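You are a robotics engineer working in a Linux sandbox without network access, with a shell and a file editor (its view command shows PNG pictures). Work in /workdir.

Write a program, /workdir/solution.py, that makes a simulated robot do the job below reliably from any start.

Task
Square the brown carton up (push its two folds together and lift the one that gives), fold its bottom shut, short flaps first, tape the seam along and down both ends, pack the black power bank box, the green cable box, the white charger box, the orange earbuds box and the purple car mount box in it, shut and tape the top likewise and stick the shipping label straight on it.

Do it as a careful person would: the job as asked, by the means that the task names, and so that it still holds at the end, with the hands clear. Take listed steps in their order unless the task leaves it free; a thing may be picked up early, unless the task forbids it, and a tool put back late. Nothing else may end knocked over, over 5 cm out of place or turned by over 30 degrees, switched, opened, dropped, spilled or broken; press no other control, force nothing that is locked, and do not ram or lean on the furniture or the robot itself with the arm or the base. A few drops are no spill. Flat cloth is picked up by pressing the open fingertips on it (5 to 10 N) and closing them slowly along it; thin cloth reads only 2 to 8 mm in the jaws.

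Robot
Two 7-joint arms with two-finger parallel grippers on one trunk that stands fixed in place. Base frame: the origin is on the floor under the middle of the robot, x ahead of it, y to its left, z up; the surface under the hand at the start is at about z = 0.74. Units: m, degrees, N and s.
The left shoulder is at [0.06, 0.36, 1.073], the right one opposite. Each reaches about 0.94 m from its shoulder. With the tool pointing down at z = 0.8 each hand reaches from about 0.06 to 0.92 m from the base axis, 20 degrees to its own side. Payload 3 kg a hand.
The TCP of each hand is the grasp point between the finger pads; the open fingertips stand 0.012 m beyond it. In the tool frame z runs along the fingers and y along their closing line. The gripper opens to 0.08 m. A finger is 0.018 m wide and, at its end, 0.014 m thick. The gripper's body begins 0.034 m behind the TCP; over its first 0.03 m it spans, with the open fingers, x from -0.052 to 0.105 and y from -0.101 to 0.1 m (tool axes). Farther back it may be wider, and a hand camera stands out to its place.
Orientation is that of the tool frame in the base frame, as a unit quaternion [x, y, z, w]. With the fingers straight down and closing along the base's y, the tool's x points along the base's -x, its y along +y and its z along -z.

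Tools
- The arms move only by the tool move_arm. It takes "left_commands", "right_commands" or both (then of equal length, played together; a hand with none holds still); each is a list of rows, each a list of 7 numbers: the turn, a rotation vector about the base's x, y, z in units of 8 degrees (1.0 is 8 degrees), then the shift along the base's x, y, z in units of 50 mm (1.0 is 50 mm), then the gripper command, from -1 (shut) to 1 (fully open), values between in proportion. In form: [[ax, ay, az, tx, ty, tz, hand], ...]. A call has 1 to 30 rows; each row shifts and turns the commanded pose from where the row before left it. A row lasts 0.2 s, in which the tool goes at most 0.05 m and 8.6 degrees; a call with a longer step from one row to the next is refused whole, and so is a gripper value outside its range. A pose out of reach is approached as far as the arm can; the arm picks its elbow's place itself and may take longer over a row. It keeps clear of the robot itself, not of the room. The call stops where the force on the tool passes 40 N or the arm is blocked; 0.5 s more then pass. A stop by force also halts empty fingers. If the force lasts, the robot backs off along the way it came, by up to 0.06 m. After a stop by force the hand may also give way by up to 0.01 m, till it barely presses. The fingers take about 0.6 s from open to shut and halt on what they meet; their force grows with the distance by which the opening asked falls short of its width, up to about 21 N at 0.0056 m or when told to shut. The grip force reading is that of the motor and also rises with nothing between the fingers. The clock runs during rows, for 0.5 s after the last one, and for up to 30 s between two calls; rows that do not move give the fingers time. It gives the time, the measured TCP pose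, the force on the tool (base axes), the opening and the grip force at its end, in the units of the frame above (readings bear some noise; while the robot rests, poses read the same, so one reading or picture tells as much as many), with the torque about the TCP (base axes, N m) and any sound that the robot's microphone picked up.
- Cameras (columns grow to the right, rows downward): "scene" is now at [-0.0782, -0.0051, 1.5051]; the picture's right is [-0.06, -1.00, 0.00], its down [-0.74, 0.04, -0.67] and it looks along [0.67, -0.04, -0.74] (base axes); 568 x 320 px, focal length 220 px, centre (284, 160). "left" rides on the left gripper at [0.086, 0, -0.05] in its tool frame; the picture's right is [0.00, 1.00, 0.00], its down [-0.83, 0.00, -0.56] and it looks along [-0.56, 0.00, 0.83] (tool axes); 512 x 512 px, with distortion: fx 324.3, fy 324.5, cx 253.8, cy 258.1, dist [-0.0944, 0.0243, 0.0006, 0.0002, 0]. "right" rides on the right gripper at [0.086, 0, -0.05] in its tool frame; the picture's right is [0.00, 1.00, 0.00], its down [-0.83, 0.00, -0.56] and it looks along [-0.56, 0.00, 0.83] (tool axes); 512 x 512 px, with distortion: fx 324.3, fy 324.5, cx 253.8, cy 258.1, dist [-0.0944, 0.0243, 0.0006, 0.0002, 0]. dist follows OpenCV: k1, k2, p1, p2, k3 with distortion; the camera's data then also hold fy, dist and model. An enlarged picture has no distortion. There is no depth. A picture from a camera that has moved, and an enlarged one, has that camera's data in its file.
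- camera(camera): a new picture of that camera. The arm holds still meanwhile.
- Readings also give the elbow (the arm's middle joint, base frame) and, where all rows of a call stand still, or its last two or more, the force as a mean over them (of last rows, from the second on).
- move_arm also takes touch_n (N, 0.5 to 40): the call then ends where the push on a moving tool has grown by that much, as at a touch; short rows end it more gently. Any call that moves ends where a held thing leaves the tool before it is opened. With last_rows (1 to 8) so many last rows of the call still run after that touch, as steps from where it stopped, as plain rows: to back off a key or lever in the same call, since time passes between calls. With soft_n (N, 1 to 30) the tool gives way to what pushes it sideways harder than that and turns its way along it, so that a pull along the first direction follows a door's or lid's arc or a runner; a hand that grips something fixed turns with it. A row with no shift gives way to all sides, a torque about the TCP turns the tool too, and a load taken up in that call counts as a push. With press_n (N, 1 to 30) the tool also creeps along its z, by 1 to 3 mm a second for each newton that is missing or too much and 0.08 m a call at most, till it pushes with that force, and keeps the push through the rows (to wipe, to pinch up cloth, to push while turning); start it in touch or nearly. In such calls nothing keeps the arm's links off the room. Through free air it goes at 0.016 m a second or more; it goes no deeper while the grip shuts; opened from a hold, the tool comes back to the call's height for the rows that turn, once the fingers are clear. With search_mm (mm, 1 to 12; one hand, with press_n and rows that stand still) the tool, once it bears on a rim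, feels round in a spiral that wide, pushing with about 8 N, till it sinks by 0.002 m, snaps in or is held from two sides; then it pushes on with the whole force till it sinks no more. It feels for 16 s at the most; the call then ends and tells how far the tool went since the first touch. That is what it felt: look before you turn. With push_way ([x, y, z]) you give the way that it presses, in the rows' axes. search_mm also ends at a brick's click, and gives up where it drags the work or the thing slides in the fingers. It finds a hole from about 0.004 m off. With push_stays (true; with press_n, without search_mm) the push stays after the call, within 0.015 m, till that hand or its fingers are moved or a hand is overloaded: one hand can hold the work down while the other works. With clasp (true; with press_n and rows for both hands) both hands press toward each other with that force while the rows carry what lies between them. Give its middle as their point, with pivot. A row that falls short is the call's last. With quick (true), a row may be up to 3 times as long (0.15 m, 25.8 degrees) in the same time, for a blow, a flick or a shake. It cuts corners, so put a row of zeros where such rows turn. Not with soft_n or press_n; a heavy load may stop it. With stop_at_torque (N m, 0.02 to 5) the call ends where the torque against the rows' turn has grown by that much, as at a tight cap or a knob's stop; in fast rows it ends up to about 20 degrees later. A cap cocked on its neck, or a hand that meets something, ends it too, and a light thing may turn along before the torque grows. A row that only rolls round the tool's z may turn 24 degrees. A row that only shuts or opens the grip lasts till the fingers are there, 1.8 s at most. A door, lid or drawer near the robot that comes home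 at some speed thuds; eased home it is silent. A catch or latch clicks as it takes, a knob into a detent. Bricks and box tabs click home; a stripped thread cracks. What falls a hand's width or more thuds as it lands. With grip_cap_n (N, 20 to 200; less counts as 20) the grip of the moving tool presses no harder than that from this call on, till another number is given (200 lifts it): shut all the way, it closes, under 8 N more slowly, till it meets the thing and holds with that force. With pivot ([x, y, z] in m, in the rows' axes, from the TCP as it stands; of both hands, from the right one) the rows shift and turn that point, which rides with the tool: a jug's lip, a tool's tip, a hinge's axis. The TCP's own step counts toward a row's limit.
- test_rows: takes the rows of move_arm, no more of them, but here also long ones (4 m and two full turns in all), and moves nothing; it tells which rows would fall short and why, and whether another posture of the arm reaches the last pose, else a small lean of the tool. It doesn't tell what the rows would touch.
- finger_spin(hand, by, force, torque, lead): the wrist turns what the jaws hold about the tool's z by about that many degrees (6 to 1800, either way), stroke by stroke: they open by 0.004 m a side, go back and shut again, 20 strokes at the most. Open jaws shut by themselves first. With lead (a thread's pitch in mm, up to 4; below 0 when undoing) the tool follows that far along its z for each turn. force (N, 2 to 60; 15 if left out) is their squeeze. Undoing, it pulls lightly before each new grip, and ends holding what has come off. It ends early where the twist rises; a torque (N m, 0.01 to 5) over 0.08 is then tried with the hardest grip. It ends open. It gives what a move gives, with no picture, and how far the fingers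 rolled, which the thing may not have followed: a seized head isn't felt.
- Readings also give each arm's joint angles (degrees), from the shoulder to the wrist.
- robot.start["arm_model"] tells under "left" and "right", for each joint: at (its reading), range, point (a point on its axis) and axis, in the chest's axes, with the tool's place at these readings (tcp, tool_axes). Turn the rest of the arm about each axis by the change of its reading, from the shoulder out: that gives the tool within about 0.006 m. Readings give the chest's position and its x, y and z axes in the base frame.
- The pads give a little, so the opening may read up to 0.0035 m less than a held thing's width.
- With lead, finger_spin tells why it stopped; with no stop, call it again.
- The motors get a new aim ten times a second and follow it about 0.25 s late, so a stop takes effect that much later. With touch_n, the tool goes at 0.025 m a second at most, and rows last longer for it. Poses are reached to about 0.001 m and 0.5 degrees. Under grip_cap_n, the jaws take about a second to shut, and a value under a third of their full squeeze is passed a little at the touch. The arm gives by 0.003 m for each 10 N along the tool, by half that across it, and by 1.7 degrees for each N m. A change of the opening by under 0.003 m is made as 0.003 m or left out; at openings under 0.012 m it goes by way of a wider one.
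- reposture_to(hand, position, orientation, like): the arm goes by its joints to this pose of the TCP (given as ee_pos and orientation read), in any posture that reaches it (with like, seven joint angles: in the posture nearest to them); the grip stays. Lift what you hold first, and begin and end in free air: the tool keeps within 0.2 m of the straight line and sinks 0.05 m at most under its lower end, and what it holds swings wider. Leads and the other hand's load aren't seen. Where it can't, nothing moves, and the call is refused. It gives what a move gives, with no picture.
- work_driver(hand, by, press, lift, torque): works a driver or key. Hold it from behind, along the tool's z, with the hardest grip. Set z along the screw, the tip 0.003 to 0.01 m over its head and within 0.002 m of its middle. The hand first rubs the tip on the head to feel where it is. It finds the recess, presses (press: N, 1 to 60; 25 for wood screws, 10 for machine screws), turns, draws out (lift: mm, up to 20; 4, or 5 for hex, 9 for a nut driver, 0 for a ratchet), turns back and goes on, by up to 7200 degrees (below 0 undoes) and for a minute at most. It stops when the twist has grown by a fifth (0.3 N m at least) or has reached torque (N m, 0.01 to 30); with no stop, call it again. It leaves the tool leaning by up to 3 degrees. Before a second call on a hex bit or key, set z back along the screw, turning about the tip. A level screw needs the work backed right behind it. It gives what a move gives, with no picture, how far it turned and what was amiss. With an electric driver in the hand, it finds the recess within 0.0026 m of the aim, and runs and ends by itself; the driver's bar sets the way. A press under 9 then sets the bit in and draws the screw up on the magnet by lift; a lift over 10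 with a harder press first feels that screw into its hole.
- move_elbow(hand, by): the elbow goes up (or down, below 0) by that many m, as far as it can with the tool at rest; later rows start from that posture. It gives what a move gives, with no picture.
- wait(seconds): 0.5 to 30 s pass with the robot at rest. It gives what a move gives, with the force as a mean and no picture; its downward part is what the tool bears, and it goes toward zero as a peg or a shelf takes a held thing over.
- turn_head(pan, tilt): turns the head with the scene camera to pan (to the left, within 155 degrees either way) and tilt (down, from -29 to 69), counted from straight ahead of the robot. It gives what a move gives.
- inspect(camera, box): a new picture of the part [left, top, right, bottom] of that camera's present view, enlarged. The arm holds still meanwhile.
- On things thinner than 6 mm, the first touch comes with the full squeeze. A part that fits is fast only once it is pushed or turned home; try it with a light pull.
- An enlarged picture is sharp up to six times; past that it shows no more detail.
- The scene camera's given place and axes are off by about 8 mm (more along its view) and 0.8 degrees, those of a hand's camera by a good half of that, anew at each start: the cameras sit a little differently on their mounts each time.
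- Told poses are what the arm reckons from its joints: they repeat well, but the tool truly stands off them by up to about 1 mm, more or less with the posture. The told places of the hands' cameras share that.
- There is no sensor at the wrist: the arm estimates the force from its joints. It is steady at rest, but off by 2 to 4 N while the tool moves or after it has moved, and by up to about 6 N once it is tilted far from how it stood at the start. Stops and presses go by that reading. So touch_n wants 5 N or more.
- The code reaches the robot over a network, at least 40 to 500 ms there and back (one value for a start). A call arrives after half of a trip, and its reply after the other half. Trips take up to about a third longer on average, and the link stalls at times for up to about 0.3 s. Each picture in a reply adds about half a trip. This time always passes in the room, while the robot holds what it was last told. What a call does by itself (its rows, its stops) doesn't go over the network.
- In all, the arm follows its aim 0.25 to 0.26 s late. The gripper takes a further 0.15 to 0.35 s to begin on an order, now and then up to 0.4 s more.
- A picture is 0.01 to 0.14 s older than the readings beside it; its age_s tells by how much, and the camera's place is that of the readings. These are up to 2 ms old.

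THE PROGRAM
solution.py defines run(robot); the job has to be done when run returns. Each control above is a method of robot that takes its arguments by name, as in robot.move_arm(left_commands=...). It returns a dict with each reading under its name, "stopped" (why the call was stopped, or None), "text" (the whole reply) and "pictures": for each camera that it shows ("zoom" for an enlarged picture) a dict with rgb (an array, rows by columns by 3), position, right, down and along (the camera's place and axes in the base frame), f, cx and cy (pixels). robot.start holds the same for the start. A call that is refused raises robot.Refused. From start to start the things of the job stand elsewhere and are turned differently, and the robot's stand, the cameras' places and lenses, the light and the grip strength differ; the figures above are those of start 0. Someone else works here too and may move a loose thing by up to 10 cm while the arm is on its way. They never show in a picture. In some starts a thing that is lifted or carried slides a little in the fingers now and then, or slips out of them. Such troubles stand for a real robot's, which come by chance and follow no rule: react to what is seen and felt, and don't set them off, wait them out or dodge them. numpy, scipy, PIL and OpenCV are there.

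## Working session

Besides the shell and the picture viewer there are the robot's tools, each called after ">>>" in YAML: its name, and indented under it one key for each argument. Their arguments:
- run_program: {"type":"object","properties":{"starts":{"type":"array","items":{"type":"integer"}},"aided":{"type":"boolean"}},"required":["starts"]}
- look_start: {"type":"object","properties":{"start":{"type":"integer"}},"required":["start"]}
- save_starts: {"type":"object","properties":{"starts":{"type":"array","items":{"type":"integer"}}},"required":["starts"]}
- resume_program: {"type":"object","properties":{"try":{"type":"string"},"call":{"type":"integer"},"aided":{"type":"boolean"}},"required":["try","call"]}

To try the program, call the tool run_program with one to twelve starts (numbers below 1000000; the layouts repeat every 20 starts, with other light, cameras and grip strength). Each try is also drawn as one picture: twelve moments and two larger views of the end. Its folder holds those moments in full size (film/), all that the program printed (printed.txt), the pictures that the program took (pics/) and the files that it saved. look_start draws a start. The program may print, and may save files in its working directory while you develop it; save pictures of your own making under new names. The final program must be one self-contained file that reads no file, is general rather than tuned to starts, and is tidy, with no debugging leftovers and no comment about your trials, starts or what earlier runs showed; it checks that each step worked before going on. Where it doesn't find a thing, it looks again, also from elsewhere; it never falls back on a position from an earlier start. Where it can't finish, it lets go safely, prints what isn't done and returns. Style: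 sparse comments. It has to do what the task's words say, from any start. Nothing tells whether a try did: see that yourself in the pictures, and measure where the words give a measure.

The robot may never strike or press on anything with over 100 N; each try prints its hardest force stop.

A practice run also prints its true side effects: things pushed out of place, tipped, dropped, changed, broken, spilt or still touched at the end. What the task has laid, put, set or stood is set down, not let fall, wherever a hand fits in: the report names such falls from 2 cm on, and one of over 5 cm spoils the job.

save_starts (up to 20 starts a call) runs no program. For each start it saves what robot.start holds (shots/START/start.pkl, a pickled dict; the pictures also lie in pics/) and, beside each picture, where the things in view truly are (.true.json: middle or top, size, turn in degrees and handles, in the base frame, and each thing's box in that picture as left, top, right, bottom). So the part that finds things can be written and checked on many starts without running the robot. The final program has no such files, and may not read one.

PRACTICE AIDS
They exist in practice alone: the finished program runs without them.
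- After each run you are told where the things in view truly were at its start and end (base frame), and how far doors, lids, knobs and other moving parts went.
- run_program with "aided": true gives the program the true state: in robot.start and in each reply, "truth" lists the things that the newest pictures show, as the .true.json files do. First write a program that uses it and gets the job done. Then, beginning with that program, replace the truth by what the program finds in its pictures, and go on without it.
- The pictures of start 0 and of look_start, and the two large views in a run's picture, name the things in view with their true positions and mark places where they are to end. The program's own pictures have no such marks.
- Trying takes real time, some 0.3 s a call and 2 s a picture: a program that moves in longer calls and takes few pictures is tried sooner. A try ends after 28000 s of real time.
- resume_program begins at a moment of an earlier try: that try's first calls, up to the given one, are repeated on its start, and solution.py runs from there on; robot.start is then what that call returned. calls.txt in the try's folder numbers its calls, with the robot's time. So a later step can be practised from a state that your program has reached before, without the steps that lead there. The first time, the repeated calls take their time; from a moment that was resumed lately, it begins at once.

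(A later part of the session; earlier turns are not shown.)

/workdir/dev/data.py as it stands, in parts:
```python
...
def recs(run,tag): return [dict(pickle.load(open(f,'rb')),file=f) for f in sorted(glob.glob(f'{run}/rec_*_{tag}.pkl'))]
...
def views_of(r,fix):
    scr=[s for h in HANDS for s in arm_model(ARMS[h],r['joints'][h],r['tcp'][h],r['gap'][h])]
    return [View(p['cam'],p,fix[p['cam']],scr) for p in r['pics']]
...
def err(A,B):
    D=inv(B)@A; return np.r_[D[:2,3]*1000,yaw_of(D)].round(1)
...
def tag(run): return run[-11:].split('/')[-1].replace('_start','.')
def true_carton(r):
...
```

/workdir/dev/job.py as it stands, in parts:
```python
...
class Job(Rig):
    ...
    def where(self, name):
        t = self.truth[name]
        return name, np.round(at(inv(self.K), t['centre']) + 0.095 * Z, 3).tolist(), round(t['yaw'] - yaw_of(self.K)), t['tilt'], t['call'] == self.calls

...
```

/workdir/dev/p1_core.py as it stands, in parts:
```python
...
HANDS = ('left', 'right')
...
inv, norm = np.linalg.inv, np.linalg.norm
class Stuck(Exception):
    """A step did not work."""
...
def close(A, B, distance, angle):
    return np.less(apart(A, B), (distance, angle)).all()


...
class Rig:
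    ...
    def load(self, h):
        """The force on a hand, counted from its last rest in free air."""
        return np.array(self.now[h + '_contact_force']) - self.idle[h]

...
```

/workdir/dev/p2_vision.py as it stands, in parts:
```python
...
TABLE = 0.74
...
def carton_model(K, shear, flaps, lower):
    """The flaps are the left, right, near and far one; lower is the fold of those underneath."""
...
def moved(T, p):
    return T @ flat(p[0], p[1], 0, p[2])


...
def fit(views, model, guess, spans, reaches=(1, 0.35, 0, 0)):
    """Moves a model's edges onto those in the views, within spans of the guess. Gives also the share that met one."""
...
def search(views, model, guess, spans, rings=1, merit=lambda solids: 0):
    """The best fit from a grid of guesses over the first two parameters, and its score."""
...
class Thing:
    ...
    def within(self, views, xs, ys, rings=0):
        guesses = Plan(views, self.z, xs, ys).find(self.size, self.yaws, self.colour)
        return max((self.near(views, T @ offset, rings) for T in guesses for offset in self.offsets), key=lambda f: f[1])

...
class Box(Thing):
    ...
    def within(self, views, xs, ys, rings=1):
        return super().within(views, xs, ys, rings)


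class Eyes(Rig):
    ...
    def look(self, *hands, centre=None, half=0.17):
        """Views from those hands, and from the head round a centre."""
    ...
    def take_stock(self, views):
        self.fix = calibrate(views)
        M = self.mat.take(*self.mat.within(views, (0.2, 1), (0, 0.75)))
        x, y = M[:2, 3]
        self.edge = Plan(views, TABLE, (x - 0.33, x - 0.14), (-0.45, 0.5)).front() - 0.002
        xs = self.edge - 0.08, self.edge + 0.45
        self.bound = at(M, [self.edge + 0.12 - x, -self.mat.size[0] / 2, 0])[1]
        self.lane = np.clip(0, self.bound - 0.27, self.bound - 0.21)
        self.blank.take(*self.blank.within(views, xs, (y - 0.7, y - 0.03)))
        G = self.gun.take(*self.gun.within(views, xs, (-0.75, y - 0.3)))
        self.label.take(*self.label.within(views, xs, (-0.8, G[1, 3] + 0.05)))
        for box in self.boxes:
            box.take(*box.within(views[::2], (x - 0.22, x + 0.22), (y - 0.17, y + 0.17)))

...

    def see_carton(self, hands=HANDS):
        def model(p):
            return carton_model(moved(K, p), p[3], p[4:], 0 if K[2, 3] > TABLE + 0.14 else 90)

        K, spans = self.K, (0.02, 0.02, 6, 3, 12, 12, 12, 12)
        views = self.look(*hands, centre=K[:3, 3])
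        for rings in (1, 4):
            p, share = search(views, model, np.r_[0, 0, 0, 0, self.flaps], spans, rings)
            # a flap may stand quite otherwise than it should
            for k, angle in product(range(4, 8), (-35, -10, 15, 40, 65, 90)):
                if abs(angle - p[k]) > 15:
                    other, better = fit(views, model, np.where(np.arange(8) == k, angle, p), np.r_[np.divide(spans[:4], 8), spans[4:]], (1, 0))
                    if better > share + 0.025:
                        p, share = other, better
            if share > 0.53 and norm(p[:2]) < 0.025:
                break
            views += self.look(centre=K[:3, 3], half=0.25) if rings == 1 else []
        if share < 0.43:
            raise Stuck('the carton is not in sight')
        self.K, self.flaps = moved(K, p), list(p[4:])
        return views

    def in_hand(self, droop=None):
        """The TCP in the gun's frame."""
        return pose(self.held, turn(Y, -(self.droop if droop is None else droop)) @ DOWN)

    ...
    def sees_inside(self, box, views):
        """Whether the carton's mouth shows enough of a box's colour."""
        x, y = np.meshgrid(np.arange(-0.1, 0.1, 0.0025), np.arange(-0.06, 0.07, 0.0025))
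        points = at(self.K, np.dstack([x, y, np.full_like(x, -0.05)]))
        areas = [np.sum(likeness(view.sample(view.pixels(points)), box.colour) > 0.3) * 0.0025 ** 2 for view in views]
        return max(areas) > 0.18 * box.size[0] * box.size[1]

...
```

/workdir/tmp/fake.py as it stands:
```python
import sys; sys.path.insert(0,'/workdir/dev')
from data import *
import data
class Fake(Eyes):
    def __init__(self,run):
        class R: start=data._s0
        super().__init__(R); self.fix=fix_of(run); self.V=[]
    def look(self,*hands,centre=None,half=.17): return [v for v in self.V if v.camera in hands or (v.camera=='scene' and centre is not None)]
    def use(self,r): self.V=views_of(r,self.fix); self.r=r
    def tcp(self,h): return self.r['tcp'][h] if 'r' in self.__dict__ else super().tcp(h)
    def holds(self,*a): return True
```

```bash
cd /workdir; W=210 dev/lg 090_start21 14 15 | head -60; grep -h "^=====" runs/090_start21/log.txt | tr '\n' ';'; tail -3 runs/090_start21/log.txt | cut -c1-200; grep -rh "touch" runs/0*/calls.txt | head -3 | cut -c1-300; grep -rh -i "touch" runs/0*/printed.txt | head -5 | cut -c1-300
```

```text
===== 14 <lambda> 19:56:53
#189 t398 pack:329 | l [0.42,0.267,0.848] e[-1,0,0] 1d F[-1.0,0.4,-0.3] g79.9 q[-14,11,27,142,-4,56,8] 
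#191 t400 pack:332 | l [0.421,0.268,0.778] e[1,0,0] 0d F[0.0,0.5,1.6] g79.9 
#192 t403 pack:333 | l [0.422,0.268,0.778] e[1,0,0] 0d F[-0.1,1.4,1.5] g55.8 
#193 t404 pack:334 | l [0.42,0.268,0.808] e[0,0,0] 0d F[1.1,-0.1,-3.0] g55.8 
#194 t410 pack:335 | l [0.435,-0.002,0.978] e[0,1,0] 1d F[1.7,0.4,-2.5] g55.8 q[6,17,48,116,-32,76,-31] 
   in hand [-0.007 -0.     0.014] 0
#196 t412 pack:340 | l [0.436,-0.002,0.828] e[1,0,0] 0d F[-0.2,0.8,0.6] g55.8 
#197 t415 pack:341 | l [0.459,-0.007,0.788] e[0,0,-1] 1d F[-0.5,-0.3,0.0] g55.8 
#198 t417 pack:343 | l [0.459,-0.007,0.788] e[0,0,-1] 1d F[-0.4,-0.4,1.6] g79.6 
#199 t419 pack:347 | l [0.435,-0.002,0.809] e[0,0,0] 1d F[0.2,0.1,1.9] g79.6 
#200 t421 pack:348 | l [0.435,-0.003,0.809] e[0,0,0] 0d F[0.2,0.2,1.8] g0.0 
#201 t423 pack:350 | l [0.436,-0.002,0.775] e[1,0,0] 0d F[-0.8,0.5,2.0] g0.0 
#202 t425 pack:352 | l [0.436,-0.002,0.775] e[1,0,0] 0d F[-0.8,0.2,2.1] g22.1 
#203 t426 pack:352 | l [0.436,-0.002,0.775] e[1,0,0] 0d F[-0.9,0.3,1.8] g43.9 
#204 t428 pack:352 | l [0.436,-0.002,0.775] e[1,0,0] 0d F[-0.7,0.4,1.5] g66.0 
#205 t430 pack:353 | l [0.435,-0.003,0.978] e[0,0,0] 0d F[0.0,0.1,0.7] g50.0 q[7,16,47,116,-32,76,-32] 
   carton  [ [0.448, 0.056, 0.792] y-12.0 t90] [i [0.432, -0.019, 0.748] y-12.0 tNone] Btf=-35 Bw=92 ftf=-35 lw=88 rtf=0 rw=88 fbf=90 ltf=-0
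   flaps [-34.8, -34.7, -0.4, 0.0] moved [-0.      0.0012] -1.1
   packed black power bank box [0.076, 0.018, 0.013] 181 0
===== 15 <lambda> 19:58:13
#208 t437 pack:329 | l [0.518,0.366,0.844] e[0,0,0] 0d F[-1.3,0.9,1.4] g79.9 q[-20,22,21,125,-13,62,1] 
#210 t439 pack:332 | l [0.518,0.366,0.774] e[0,0,0] 0d F[0.4,-1.0,0.1] g79.9 
#211 t442 pack:333 | l [0.518,0.366,0.774] e[0,0,-1] 0d F[0.4,-1.0,-0.1] g40.5 
#212 t443 pack:334 | l [0.517,0.366,0.804] e[-1,0,0] 0d F[0.5,-0.5,0.3] g40.5 
#213 t449 pack:335 | l [0.437,-0.003,0.978] e[1,0,0] 0d F[0.8,-1.9,-0.5] g40.5 q[6,17,47,116,-33,76,-32] 
   in hand [-0.007  0.     0.011] 0
#215 t452 pack:340 | l [0.435,-0.003,0.828] e[0,0,-1] 0d F[-0.2,0.4,0.3] g40.5 
#216 t454 pack:341 | l [0.416,0.002,0.789] e[-1,1,0] 0d F[-1.1,1.1,0.3] g40.5 
#217 t456 pack:343 | l [0.416,0.002,0.79] e[-1,1,0] 0d F[-0.9,1.0,0.8] g79.9 
#218 t458 pack:347 | l [0.436,-0.002,0.813] e[0,0,0] 0d F[-0.7,0.4,0.6] g79.9 
#219 t460 pack:348 | l [0.436,-0.002,0.813] e[0,1,0] 0d F[-0.6,0.7,0.7] g0.0 
#220 t462 pack:350 | l [0.436,-0.002,0.775] e[0,0,0] 0d F[1.4,1.0,0.5] g0.0 
#221 t463 pack:352 | l [0.436,-0.003,0.775] e[0,0,0] 0d F[1.3,1.0,0.6] g22.1 
#222 t465 pack:352 | l [0.435,-0.003,0.775] e[0,0,0] 0d F[1.2,1.0,0.7] g43.9 
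#223 t466 pack:352 | l [0.435,-0.003,0.775] e[0,0,0] 0d F[0.9,1.1,0.7] g66.0 
#224 t469 pack:353 | l [0.435,-0.002,0.977] e[-1,0,-1] 0d F[-0.5,1.0,-0.1] g50.0 q[7,16,46,116,-33,75,-33] 
   carton  [ [0.447, 0.056, 0.792] y-12.0 t90] [i [0.431, -0.019, 0.748] y-12.0 tNone] Btf=-35 Bw=92 ftf=-35 lw=88 rtf=0 rw=88 fbf=90 ltf=-2
   flaps [-34.8, -34.6, -1.5, 0.0] moved [-0.0014  0.001 ] -0.0
   packed green cable box [-0.069, 0.015, 0.011] 181 0
===== 16 <lambda> 19:59:42
===== 0 survey 19:39:35;===== 1 centre_blank 19:40:45;===== 2 open_blank 19:41:21;===== 3 stand_up 19:42:27;===== 4 fold_shorts 19:43:19;===== 5 fold_longs 19:44:13;===== 6 take_gun 19:46:02;===== 7 tape_far_end 19:48:41;===== 8 tape_first_stretch 19:49:47;===== 9 make_room 19:50:25;===== 10 tape_near_end 19:51:50;===== 11 return_gun 19:53:36;===== 12 flip 19:54:35;===== 13 splay 19:56:02;===== 14 <lambda> 19:56:53;===== 15 <lambda> 19:58:13;===== 16 <lambda> 19:59:42;===== 17 <lambda> 20:00:52;===== 18 <lambda> 20:02:24;===== 19 fold_shorts 20:03:34;===== 20 unsplay 20:04:30;===== 21 fold_longs 20:05:04;===== 22 take_gun 20:07:18;===== 23 tape_far_end 20:10:34;===== 24 tape_first_stretch 20:11:41;===== 25 make_room 20:12:15;===== 26 tape_near_end 20:13:34;===== 27 return_gun 20:15:38;===== 28 take_label 20:16:40;===== 29 stick_label 20:17:20;== checkpoint s30 call 437
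DONE []
#439 t904 views:99 | l [0.701,0.181,0.922] e[1,-1,-1] 0d F[-0.9,-0.9,0.0] g79.9 q[4,30,13,99,-8,51,-126] 
```

```bash
cd /workdir; for r in 091_start25 091_start27 091_start43 091_start44 091_start57 091_start61 091_start62 091_start66 091_start69 091_start73 091_start74 091_start76; do echo $r; head -c 420 runs/$r/printed.txt | head -1; echo; done; cat shots/0/pics/*scene*.true.json 2>/dev/null | python3 -c "
import json,sys
d=json.load(sys.stdin)
for t in (d if isinstance(d,list) else d['things']): print({k:v for k,v in t.items() if k not in('box',)})" | cut -c1-220 | head -40
```

```text
091_start25
0.0 [[-13,-13,[-35,-17,0]],[-13,-13,[-34,-17,1]],[-16,-16,[-34,-17,1]],[-16,-16,[-35,-17,1]],[-18,-18,[-36,-16,2]],[-15,-15,[-35,-17,0]]] []

091_start27
Traceback (most recent call last):

091_start43
0.0 ['#15stoppedinrow5(righthand):theheldthingleftthetool;thecomma',([0.589,-0.356,0.769],13.0,0),[-14,-13,[-34,-16,0]],[-11,-11,[-33,-17,0]],[-12,-12,[-34,-16,0]],[-10,-9,[-32,-17,2]],[-9,-9,[-32,-17,1]]] []

091_start44
0.0 [[-6,-6,[-39,-17,1]],'#33stoppedinrow6(righthand):theforceonthetoolpasseditslimit',([0.678,-0.216,0.769],9.0,0),[-8,-7,[-37,-17,3]],'#61stoppedinrow6(righthand):theforceonthetoolpasseditslimit',([0.679,-0.215,0.769],9.0,0),'#81stoppedinrow9(righthand):theforceonthetoolpasseditslimit',([0.679,-0.218,0.769],10.0,0),[-6,-6,[-38,-16,4]]] []

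091_start57
Traceback (most recent call last):

091_start61
Traceback (most recent call last):

091_start62
0.0 ['#25stoppedinrow10(righthand):theforceonthetoolpasseditslimit',([0.628,-0.218,0.769],9.0,0),'#34stoppedinrow7(righthand):theforceonthetoolpasseditslimit',([0.628,-0.218,0.769],9.0,0),'#42stoppedinrow6(righthand):theforceonthetoolpasseditslimit',([0.628,-0.218,0.769],9.0,0),'#50stoppedinrow7(righthand):theforceonthetoolpasseditslimit',([0.628,-0.218,0.769],9.0,0),'#58stoppedinrow6(righthand):theforceonthetoolpass
091_start66
Traceback (most recent call last):

091_start69
0.1 [[13,-6,[-41,-17,0]],[13,-7,[-46,-17,1]],[12,-8,[-46,-17,0]],[10,-9,[-44,-17,1]],[-5,-5,[-42,-17,1]],[10,-8,[-44,-17,1]]] []

091_start73
Traceback (most recent call last):

091_start74
Traceback (most recent call last):

091_start76
0.0 ['#13stoppedinrow7(righthand):theforceonthetoolpasseditslimit',([0.477,-0.315,0.769],8.0,0),'#34stoppedinrow9(righthand):theforceonthetoolpasseditslimit',([0.475,-0.314,0.769],8.0,0),'#54stoppedinrow10(righthand):theforceonthetoolpasseditslimit',([0.478,-0.313,0.769],8.0,0),'#82stoppedinrow9(righthand):theforceonthetoolpasseditslimit',([0.475,-0.316,0.769],7.0,0),'#110stoppedinrow9(righthand):theforceonthetoolpas
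{'name': 'brown carton', 'centre': [0.542, 0.046, 0.742], 'size': [0.22, 0.101, 0.004], 'yaw': -91.0, 'tilt': 0, 'foot_top_z': [0.74, 0.743]}
{'name': 'black power bank box', 'centre': [0.491, 0.25, 0.762], 'size': [0.056, 0.1, 0.028], 'yaw': -92.0, 'tilt': 0, 'foot_top_z': [0.748, 0.776]}
{'name': 'brown carton inside', 'top': [0.497, 0.046, 0.818], 'size': [0.208, 0.138], 'yaw': -91.0}
{'name': 'green cable box', 'centre': [0.576, 0.361, 0.76], 'size': [0.042, 0.1, 0.024], 'yaw': -92.0, 'tilt': 0, 'foot_top_z': [0.748, 0.772]}
{'name': 'white charger box', 'centre': [0.609, 0.251, 0.765], 'size': [0.052, 0.07, 0.034], 'yaw': -90.0, 'tilt': 0, 'foot_top_z': [0.748, 0.782]}
{'name': 'orange earbuds box', 'centre': [0.691, 0.361, 0.763], 'size': [0.052, 0.052, 0.03], 'yaw': -90.0, 'tilt': 0, 'foot_top_z': [0.748, 0.778]}
{'name': 'purple car mount box', 'centre': [0.706, 0.251, 0.765], 'size': [0.05, 0.062, 0.034], 'yaw': -88.0, 'tilt': 0, 'foot_top_z': [0.748, 0.782]}
{'name': 'shipping label', 'centre': [0.578, -0.502, 0.815], 'size': [0.076, 0.114, 0.0], 'yaw': -92.0, 'tilt': 0, 'foot_top_z': [0.814, 0.816]}
{'name': 'picking mat', 'centre': [0.591, 0.306, 0.744], 'size': [0.23, 0.33, 0.008], 'yaw': -90.0, 'tilt': 0, 'foot_top_z': [0.74, 0.748]}
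{'name': 'brown carton back wall', 'centre': [0.538, -0.104, 0.751], 'moves': 'turns', 'axis': [-1.0, 0.02, 0.0], 'pivot': [0.536, -0.214, 0.749], 'now': 178.0, 'shut_open': [90.0, 0.0]}
{'name': 'brown carton back bottom flap', 'centre': [0.45, -0.103, 0.751], 'handles': [[0.419, -0.138, 0.751]], 'moves': 'turns', 'axis': [-0.02, -1.0, 0.0], 'pivot': [0.488, -0.103, 0.751], 'now': 0.0, 'shut_open': [90.
{'name': 'brown carton back top flap', 'centre': [0.627, -0.106, 0.751], 'handles': [[0.657, -0.107, 0.751]], 'moves': 'turns', 'axis': [0.02, 1.0, 0.0], 'pivot': [0.589, -0.105, 0.751], 'now': 0.0, 'shut_open': [90.0, 0
{'name': 'brown carton left bottom flap', 'centre': [0.457, 0.082, 0.748], 'handles': [[0.427, 0.059, 0.749]], 'moves': 'turns', 'axis': [-0.02, -1.0, 0.03], 'pivot': [0.496, 0.082, 0.748], 'now': 0.0, 'shut_open': [90.0
{'name': 'brown carton front bottom flap', 'centre': [0.453, 0.047, 0.742], 'handles': [[0.424, 0.084, 0.742]], 'moves': 'turns', 'axis': [0.02, 1.0, 0.0], 'pivot': [0.491, 0.047, 0.742], 'now': 0.0, 'shut_open': [90.0, 
{'name': 'brown carton left wall', 'centre': [0.542, 0.081, 0.748], 'moves': 'turns', 'axis': [-1.0, 0.02, 0.0], 'pivot': [0.541, 0.006, 0.749], 'now': 2.0, 'shut_open': [90.0, 0.0]}
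{'name': 'brown carton front top flap', 'centre': [0.63, 0.044, 0.742], 'handles': [[0.66, 0.043, 0.742]], 'moves': 'turns', 'axis': [-0.02, -1.0, 0.0], 'pivot': [0.592, 0.044, 0.742], 'now': 0.0, 'shut_open': [90.0, 0.0
```

```bash
cd /workdir; for r in 21 22 25 26 27 30 31 32 43 44 55 57; do for st in 7 23; do echo -n "$r/$st: "; dev/lg 090_start$r $st $((st+1)) 'mark' | sed -E 's/ +mark \[[-0-9.]+, ([-0-9.]+), [-0-9.]+, [-0-9.]+, ([-0-9.]+), [-0-9.]+\] M[-0-9.]+ tw([0-9.]+) (.*)/\1\/\2\/\3 \4|/' | tr -d '\n' | sed 's/ *|/|/g;s/-0.058/b/g;s/0.0025/T/g;s/\.0\//\//g'; echo; done; done | grep '|' | cut -c1-200; echo; for r in 21 22 25 27 31 32 43 44 55 57; do for st in 10 26; do echo -n "$r/$st: "; dev/lg 090_start$r $st $st 'mark' | sed -E 's/ +mark \[[-0-9.]+, ([-0-9.]+), [-0-9.]+, ([-0-9.]+), ([-0-9.]+), [-0-9.]+\] M[-0-9.]+ tw([0-9.]+) (.*)/\2:\4 \5|/' | tr -d '\n' | sed 's/ *|/|/g;s/\.0:/:/g;s/, /,/g'; echo; done; done | grep '|'| cut -c1-220; grep -h "left the tool" runs/09*/log.txt | head -2 | cut -c1-400; grep -rh "passed its limit" runs/09*/printed.txt runs/08*/log.txt | tail -1 | cut -c1-500
```

```text
21/7: b/2/0.0|b/3/0.0|b/4/1.0|b/5/2.3|-0.04/6.5/3.2 rip|T/9/1.0 rip|T/0/0.0|T/0/0.0|T/-2/1.0 rip|T/-3.5/1.0 rip, rip|T/0/0.0|
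21/23: b/2/0.0 rip|b/3/1.0|b/4/1.0|b/5/2.3|-0.04/6.5/5.5 snap, rip|T/9/0.0 rip, rip|T/0/0.0|T/0/0.0|T/-2/0.0 rip|T/-3.5/1.0 rip, rip|T/0/0.0|
22/7: b/2/0.0|b/3/0.6|b/4/1.6|-0.04/5.5/3.2 rip|T/8/0.3 rip|T/0/0.0|T/0/0.0 rip|T/-2/1.3 rip|T/-3.5/1.9 rip, rip|T/0/0.0|
25/7: b/2/0.0|b/3/0.0|b/4/0.6|b/5/1.6|-0.04/6.5/3.9 rip|T/9/0.0 rip|T/0/0.0|T/0/0.0 rip|T/-2/0.6 rip|T/-3.5/1.6 rip, rip|T/0/0.0|
25/23: b/2/0.6 rip|b/3/1.6|-0.04/4.5/4.5 snap, rip|T/7/6.1 rip|T/0/0.0|T/0/0.0 rip|T/-2/0.0 rip|T/-3.5/0.6 rip, rip|T/0/0.0|
31/7: b/2/0.0|b/3/0.0|b/4/0.6|b/5/1.3|-0.04/6.5/2.3 rip|T/9/2.3 rip|T/0/0.0|T/0/0.0 rip|T/-2/0.0 rip|T/-3.5/1.3 rip, rip|T/0/0.0|
32/7: b/2/0.0|b/3/0.0|b/4/0.0|b/5/1.0|b/6/2.3|-0.04/7.5/3.2 rip|T/10/1.0 rip|T/0/0.0|T/0/0.0|T/-2/0.0 rip|T/-3.5/1.0 rip, rip|T/0/0.0|
32/23: b/2/1.0 rip|b/3/1.0|b/4/1.9|-0.04/5.5/4.2 snap, rip|T/8/3.2 rip, rip|T/0/1.0|T/0.9677/1.0|T/-2/1.0 rip|T/-3.5/1.0 rip, rip|T/0/1.0|
43/7: b/2/0.0|b/3/0.6|b/4/1.3|-0.04/5.5/3.2 rip|T/8/1.9 rip|T/0/0.0|T/0/0.0|T/-2/0.0 rip|T/-3.5/1.3 rip, rip|T/0/0.0|
44/7: b/2/0.0|b/3/0.0|b/4/1.3|-0.04/5.5/1.3 rip|T/8/2.6 rip|T/0/0.0|T/0/0.0 rip|T/-2/1.3 rip|T/-3.5/1.3 rip, rip|T/0/0.0|
55/7: b/2/0.0|b/3/0.0|b/4/1.0|b/5/1.9|-0.04/6.5/2.9 rip|T/9/1.0 rip|T/0/0.0|T/0/0.0|T/-2/1.0 rip|T/-3.5/1.9 rip, rip|T/0/0.0|
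57/7: b/2/1.6|-0.04/3.5/3.2 rip|T/6/0.0 rip|T/0/0.0|T/0/0.0 rip|T/-2/0.6 rip|T/-3.5/2.3 rip, rip|T/0/0.0|
57/23: b/2/0.0 rip|b/3/0.6|b/4/1.6|-0.04/5.5/3.9 snap, rip|T/8/0.6 rip|T/0/0.0|T/0/0.0 rip|T/-2/0.6 rip|T/-3.5/2.3 rip, rip|T/0/0.0|

21/10: 22:0.0 rip|25:2.3 rip,rip,rip|-8:4.5 rip|-38:6.5 rip|-66:7.7 rip|-62:8.7 rip|-52:10.0|-47:10.0|-43:10.0|-39:10.0 snap|
21/26: 22:0.0 rip|25:2.3 rip,rip,rip|-8:3.2|-38:5.5 rip|-66:6.5 rip|-62:7.7 rip,snap,rip|-52:8.7|-47:8.7|-43:10.0|-39:10.0 snap|
22/10: 22:0.0 rip|25:2.3 rip,rip,rip|-8:4.5|-38:7.1|-66:7.7 rip,rip|-62:9.7 rip|-52:10.0|-47:10.3|-43:11.0|-39:11.0 snap|
25/10: 22:0.0 rip|25:2.3 rip,rip,rip|-8:6.1 rip|-38:8.4|-66:10.0 rip|-62:11.6 rip|-52:12.3|-47:12.3|-43:12.3 snap|
25/26: 22:0.0 rip|25:2.3 rip,rip,rip|-8:3.9|-38:6.1|-66:8.4 rip|-62:9.4 rip,snap,rip|-52:10.6|-47:10.6|-43:10.6|-39:10.6 snap|
31/10: 22:0.0 rip|25:2.3 rip,rip,rip|-8:4.8 rip|-38:7.1|-66:7.1 rip|-62:7.1 rip|-52:7.7|-47:7.7|-43:8.4|-39:8.4 snap|
32/10: 22:0.0 rip|25:1.0 rip,rip,rip,rip|-8:4.5 rip|-38:6.5|-66:7.7 rip|-62:7.7 rip|-52:7.7|-47:7.7|-43:8.7|-39:8.7 snap|
32/26: 22:1.0 rip|25:1.9 rip,rip,rip,rip|-8:4.2 rip|-38:6.5|-66:7.4 rip|-62:8.7 rip,snap,rip|-52:9.7|-47:9.7|-43:9.7|-39:9.7 snap|
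43/10: 22:0.0 rip|25:1.9 rip,rip,rip|-8:5.2|-38:6.1 rip|-66:6.8 rip|-62:6.8 rip|-52:6.8|-47:7.4|-43:7.4|-39:7.4 snap|
44/10: 22:0.0 rip|25:2.6 rip,rip,rip|-8:5.2 rip|-38:7.7|-66:7.7 rip|-62:7.7 rip|-52:9.0|-47:10.3|-43:10.3|-39:10.3 snap|
55/10: 22:0.0 rip|25:2.9 rip,rip,rip|-8:5.2 rip|-38:7.1|-66:9.0 rip|-62:10.0 rip|-52:11.9|-47:11.9|-43:11.9 snap|
57/10: 22:0.0 rip|25:3.2 rip,rip,rip|-8:4.8|-38:7.4|-66:9.0 rip|-62:10.6 rip|-52:11.3|-47:11.3|-43:11.3|-39:11.3 snap|
57/26: 22:0.0 rip|25:3.2 rip,rip,rip|-8:4.8|-38:7.4|-66:8.1|-62:10.6|-52:11.3|-47:11.3|-43:11.3 snap|
   extra {'stopped': 'stopped in row 16 (right hand): the held thing left the tool; the commanded pose is now the measured one'}
FAILED 6 take_gun Stuck('stopped in row 16 (right hand): the held thing left the tool; the commanded pose is now the measured one') []
FAILED 8 tape_first_stretch Stuck('stopped in row 10 (right hand): the force on the tool passed its limit at 41 N (the readings are from after the stop); the commanded pose is now the measured one') []
```

```bash
cd /workdir; python3 - <<'E'
s=open('dev/p2_vision.py').read()
a=s.index("    def see_carton(self, hands=HANDS):"); b=s.index("    def in_hand(self, droop=None):")
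s=s[:a]+'''    def see_carton(self, *expected, hands=HANDS):
        """Finds the carton; its flaps may stand anywhere between as they were and as expected."""
        def model(p):
            return carton_model(moved(K, p), p[3], p[4:], 0 if K[2, 3] > TABLE + 0.14 else 90)

        K, spans, expected = self.K, (0.02, 0.02, 6, 3, 12, 12, 12, 12), np.r_[expected, self.flaps[len(expected):]]
        others = [(4 + k, angle) for k, (a, b) in enumerate(zip(self.flaps, expected))
                  for angle in np.linspace(a, b, int(abs(a - b) / 22) + 1, endpoint=False)]
        views = self.look(*hands, centre=K[:3, 3])
        for rings in (1, 4):
            p, share = search(views, model, np.r_[0, 0, 0, 0, expected], spans, rings)
            for k, angle in others:
                if abs(angle - p[k]) > 12:
                    other, better = fit(views, model, np.where(np.arange(8) == k, angle, p), np.r_[np.divide(spans[:4], 8), spans[4:]], (1, 0))
                    if better > share + 0.02:
                        p, share = other, better
            if share > 0.53 and norm(p[:2]) < 0.025:
                break
            views += self.look(centre=K[:3, 3], half=0.25) if rings == 1 else []
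        if share < 0.43:
            raise Stuck('the carton is not in sight')
        self.K, self.flaps = moved(K, p), list(p[4:])
        return views

'''+s[b:]
s=s.replace("box.within(views[::2], ","box.within(views, ")
open('dev/p2_vision.py','w').write(s)
E
cat > tmp/a.py <<'E'
from fake import *
from collections import defaultdict
S=defaultdict(list)
for run in sorted(glob.glob('/workdir/runs/090*'))[int(sys.argv[1])::2]:
    e=Fake(run); o=[tag(run)]; last=[0,0,0,0]; held={r['stage']:r for r in recs(run,'heldbox')}
    for r in recs(run,'carton'):
        if r['stage'] in (3,12): last=[0,0,0,0]
        e.use(r); e.K,e.flaps=r['guess'],last; K,fl=true_carton(r); t0=time.time()
        views=e.see_carton(*r['flaps']); d=np.nan_to_num(np.array(e.flaps)-fl); last=list(e.flaps)
        if min(fl[:2])>60: d[2:]=0
        if np.abs(d).max()>6 or np.abs(err(e.K,K)).max()>4.5: o+=[f"\n   st{r['stage']}",err(e.K,K),d.round()]
        S['t'].append(time.time()-t0)
        if 14<=r['stage']<=18:
            S['inside'].append([e.sees_inside(b,views) for b in e.boxes[r['stage']-14:][:2]]+[False][:r['stage']==18])
            h=held[r['stage']]; e.V=views_of(h,e.fix)+[v for v in e.V if v.camera=='scene']; e.K=r['guess']
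            # only where the carton did not move in between
            if close(K,r['guess'],.002,.7):
                e.see_carton(); S['held'].append(np.abs(err(e.K,K)))
        if r['stage'] in (4,5,13,19,21,11):
            for k in range(4):
                if not np.isnan(fl[k]) and (k<2 or r['stage'] in (4,13,19)):
                    ex=list(r['flaps']); ex[k]=fl[k]+(45 if fl[k]<45 else -45); e.K,e.flaps=r['guess'],list(r['flaps']); e.see_carton(*ex); S['wrongflap',r['stage']].append(abs(e.flaps[k]-fl[k])<8)
    print(*o)
print(np.mean(S['t']),np.mean(S['inside'],0),{k:(int(sum(v)),len(v)) for k,v in S.items() if k[0]=='wrongflap'}); print(np.mean(S['held'],0),np.max(S['held'],0),len(S['held']))
E
cd tmp; export OMP_NUM_THREADS=1 OPENBLAS_NUM_THREADS=1; (python3 a.py 0 > o0 2>&1 &  python3 a.py 1 > o1 2>&1; wait); cat o0 o1
```

```text
090.21 
   st17 [ 1.7 -0.7 -0.1] [ -0.  -0.  -1. -20.]
090.25
090.27
090.31
090.43 
   st13 [2.  0.7 0.4] [-0. -1. 12. -2.]
090.55 
   st12 [ 4.6  1.3 -0.2] [ 0.  0. -2.  1.]
0.6831244017979871 [1. 0.] {('wrongflap', 4): (18, 24), ('wrongflap', 5): (24, 24), ('wrongflap', 11): (0, 6), ('wrongflap', 13): (10, 13), ('wrongflap', 19): (12, 12), ('wrongflap', 21): (11, 12)}
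[2.16 0.56 0.25] [4.2 1.3 0.5] 10
090.22
090.26
090.30
090.32 
   st11 [-4.6 -0.1 -0.4] [-2. -0.  0.  0.]
090.44 
   st11 [ 0.   0.4 -0.4] [12.  0.  0.  0.]
090.57
0.6813399355176469 [1. 0.] {('wrongflap', 4): (15, 20), ('wrongflap', 5): (19, 20), ('wrongflap', 11): (2, 6), ('wrongflap', 13): (10, 12), ('wrongflap', 19): (12, 12), ('wrongflap', 21): (11, 12)}
[1.1786 0.7857 0.2929] [2.7 2.1 0.6] 14
```

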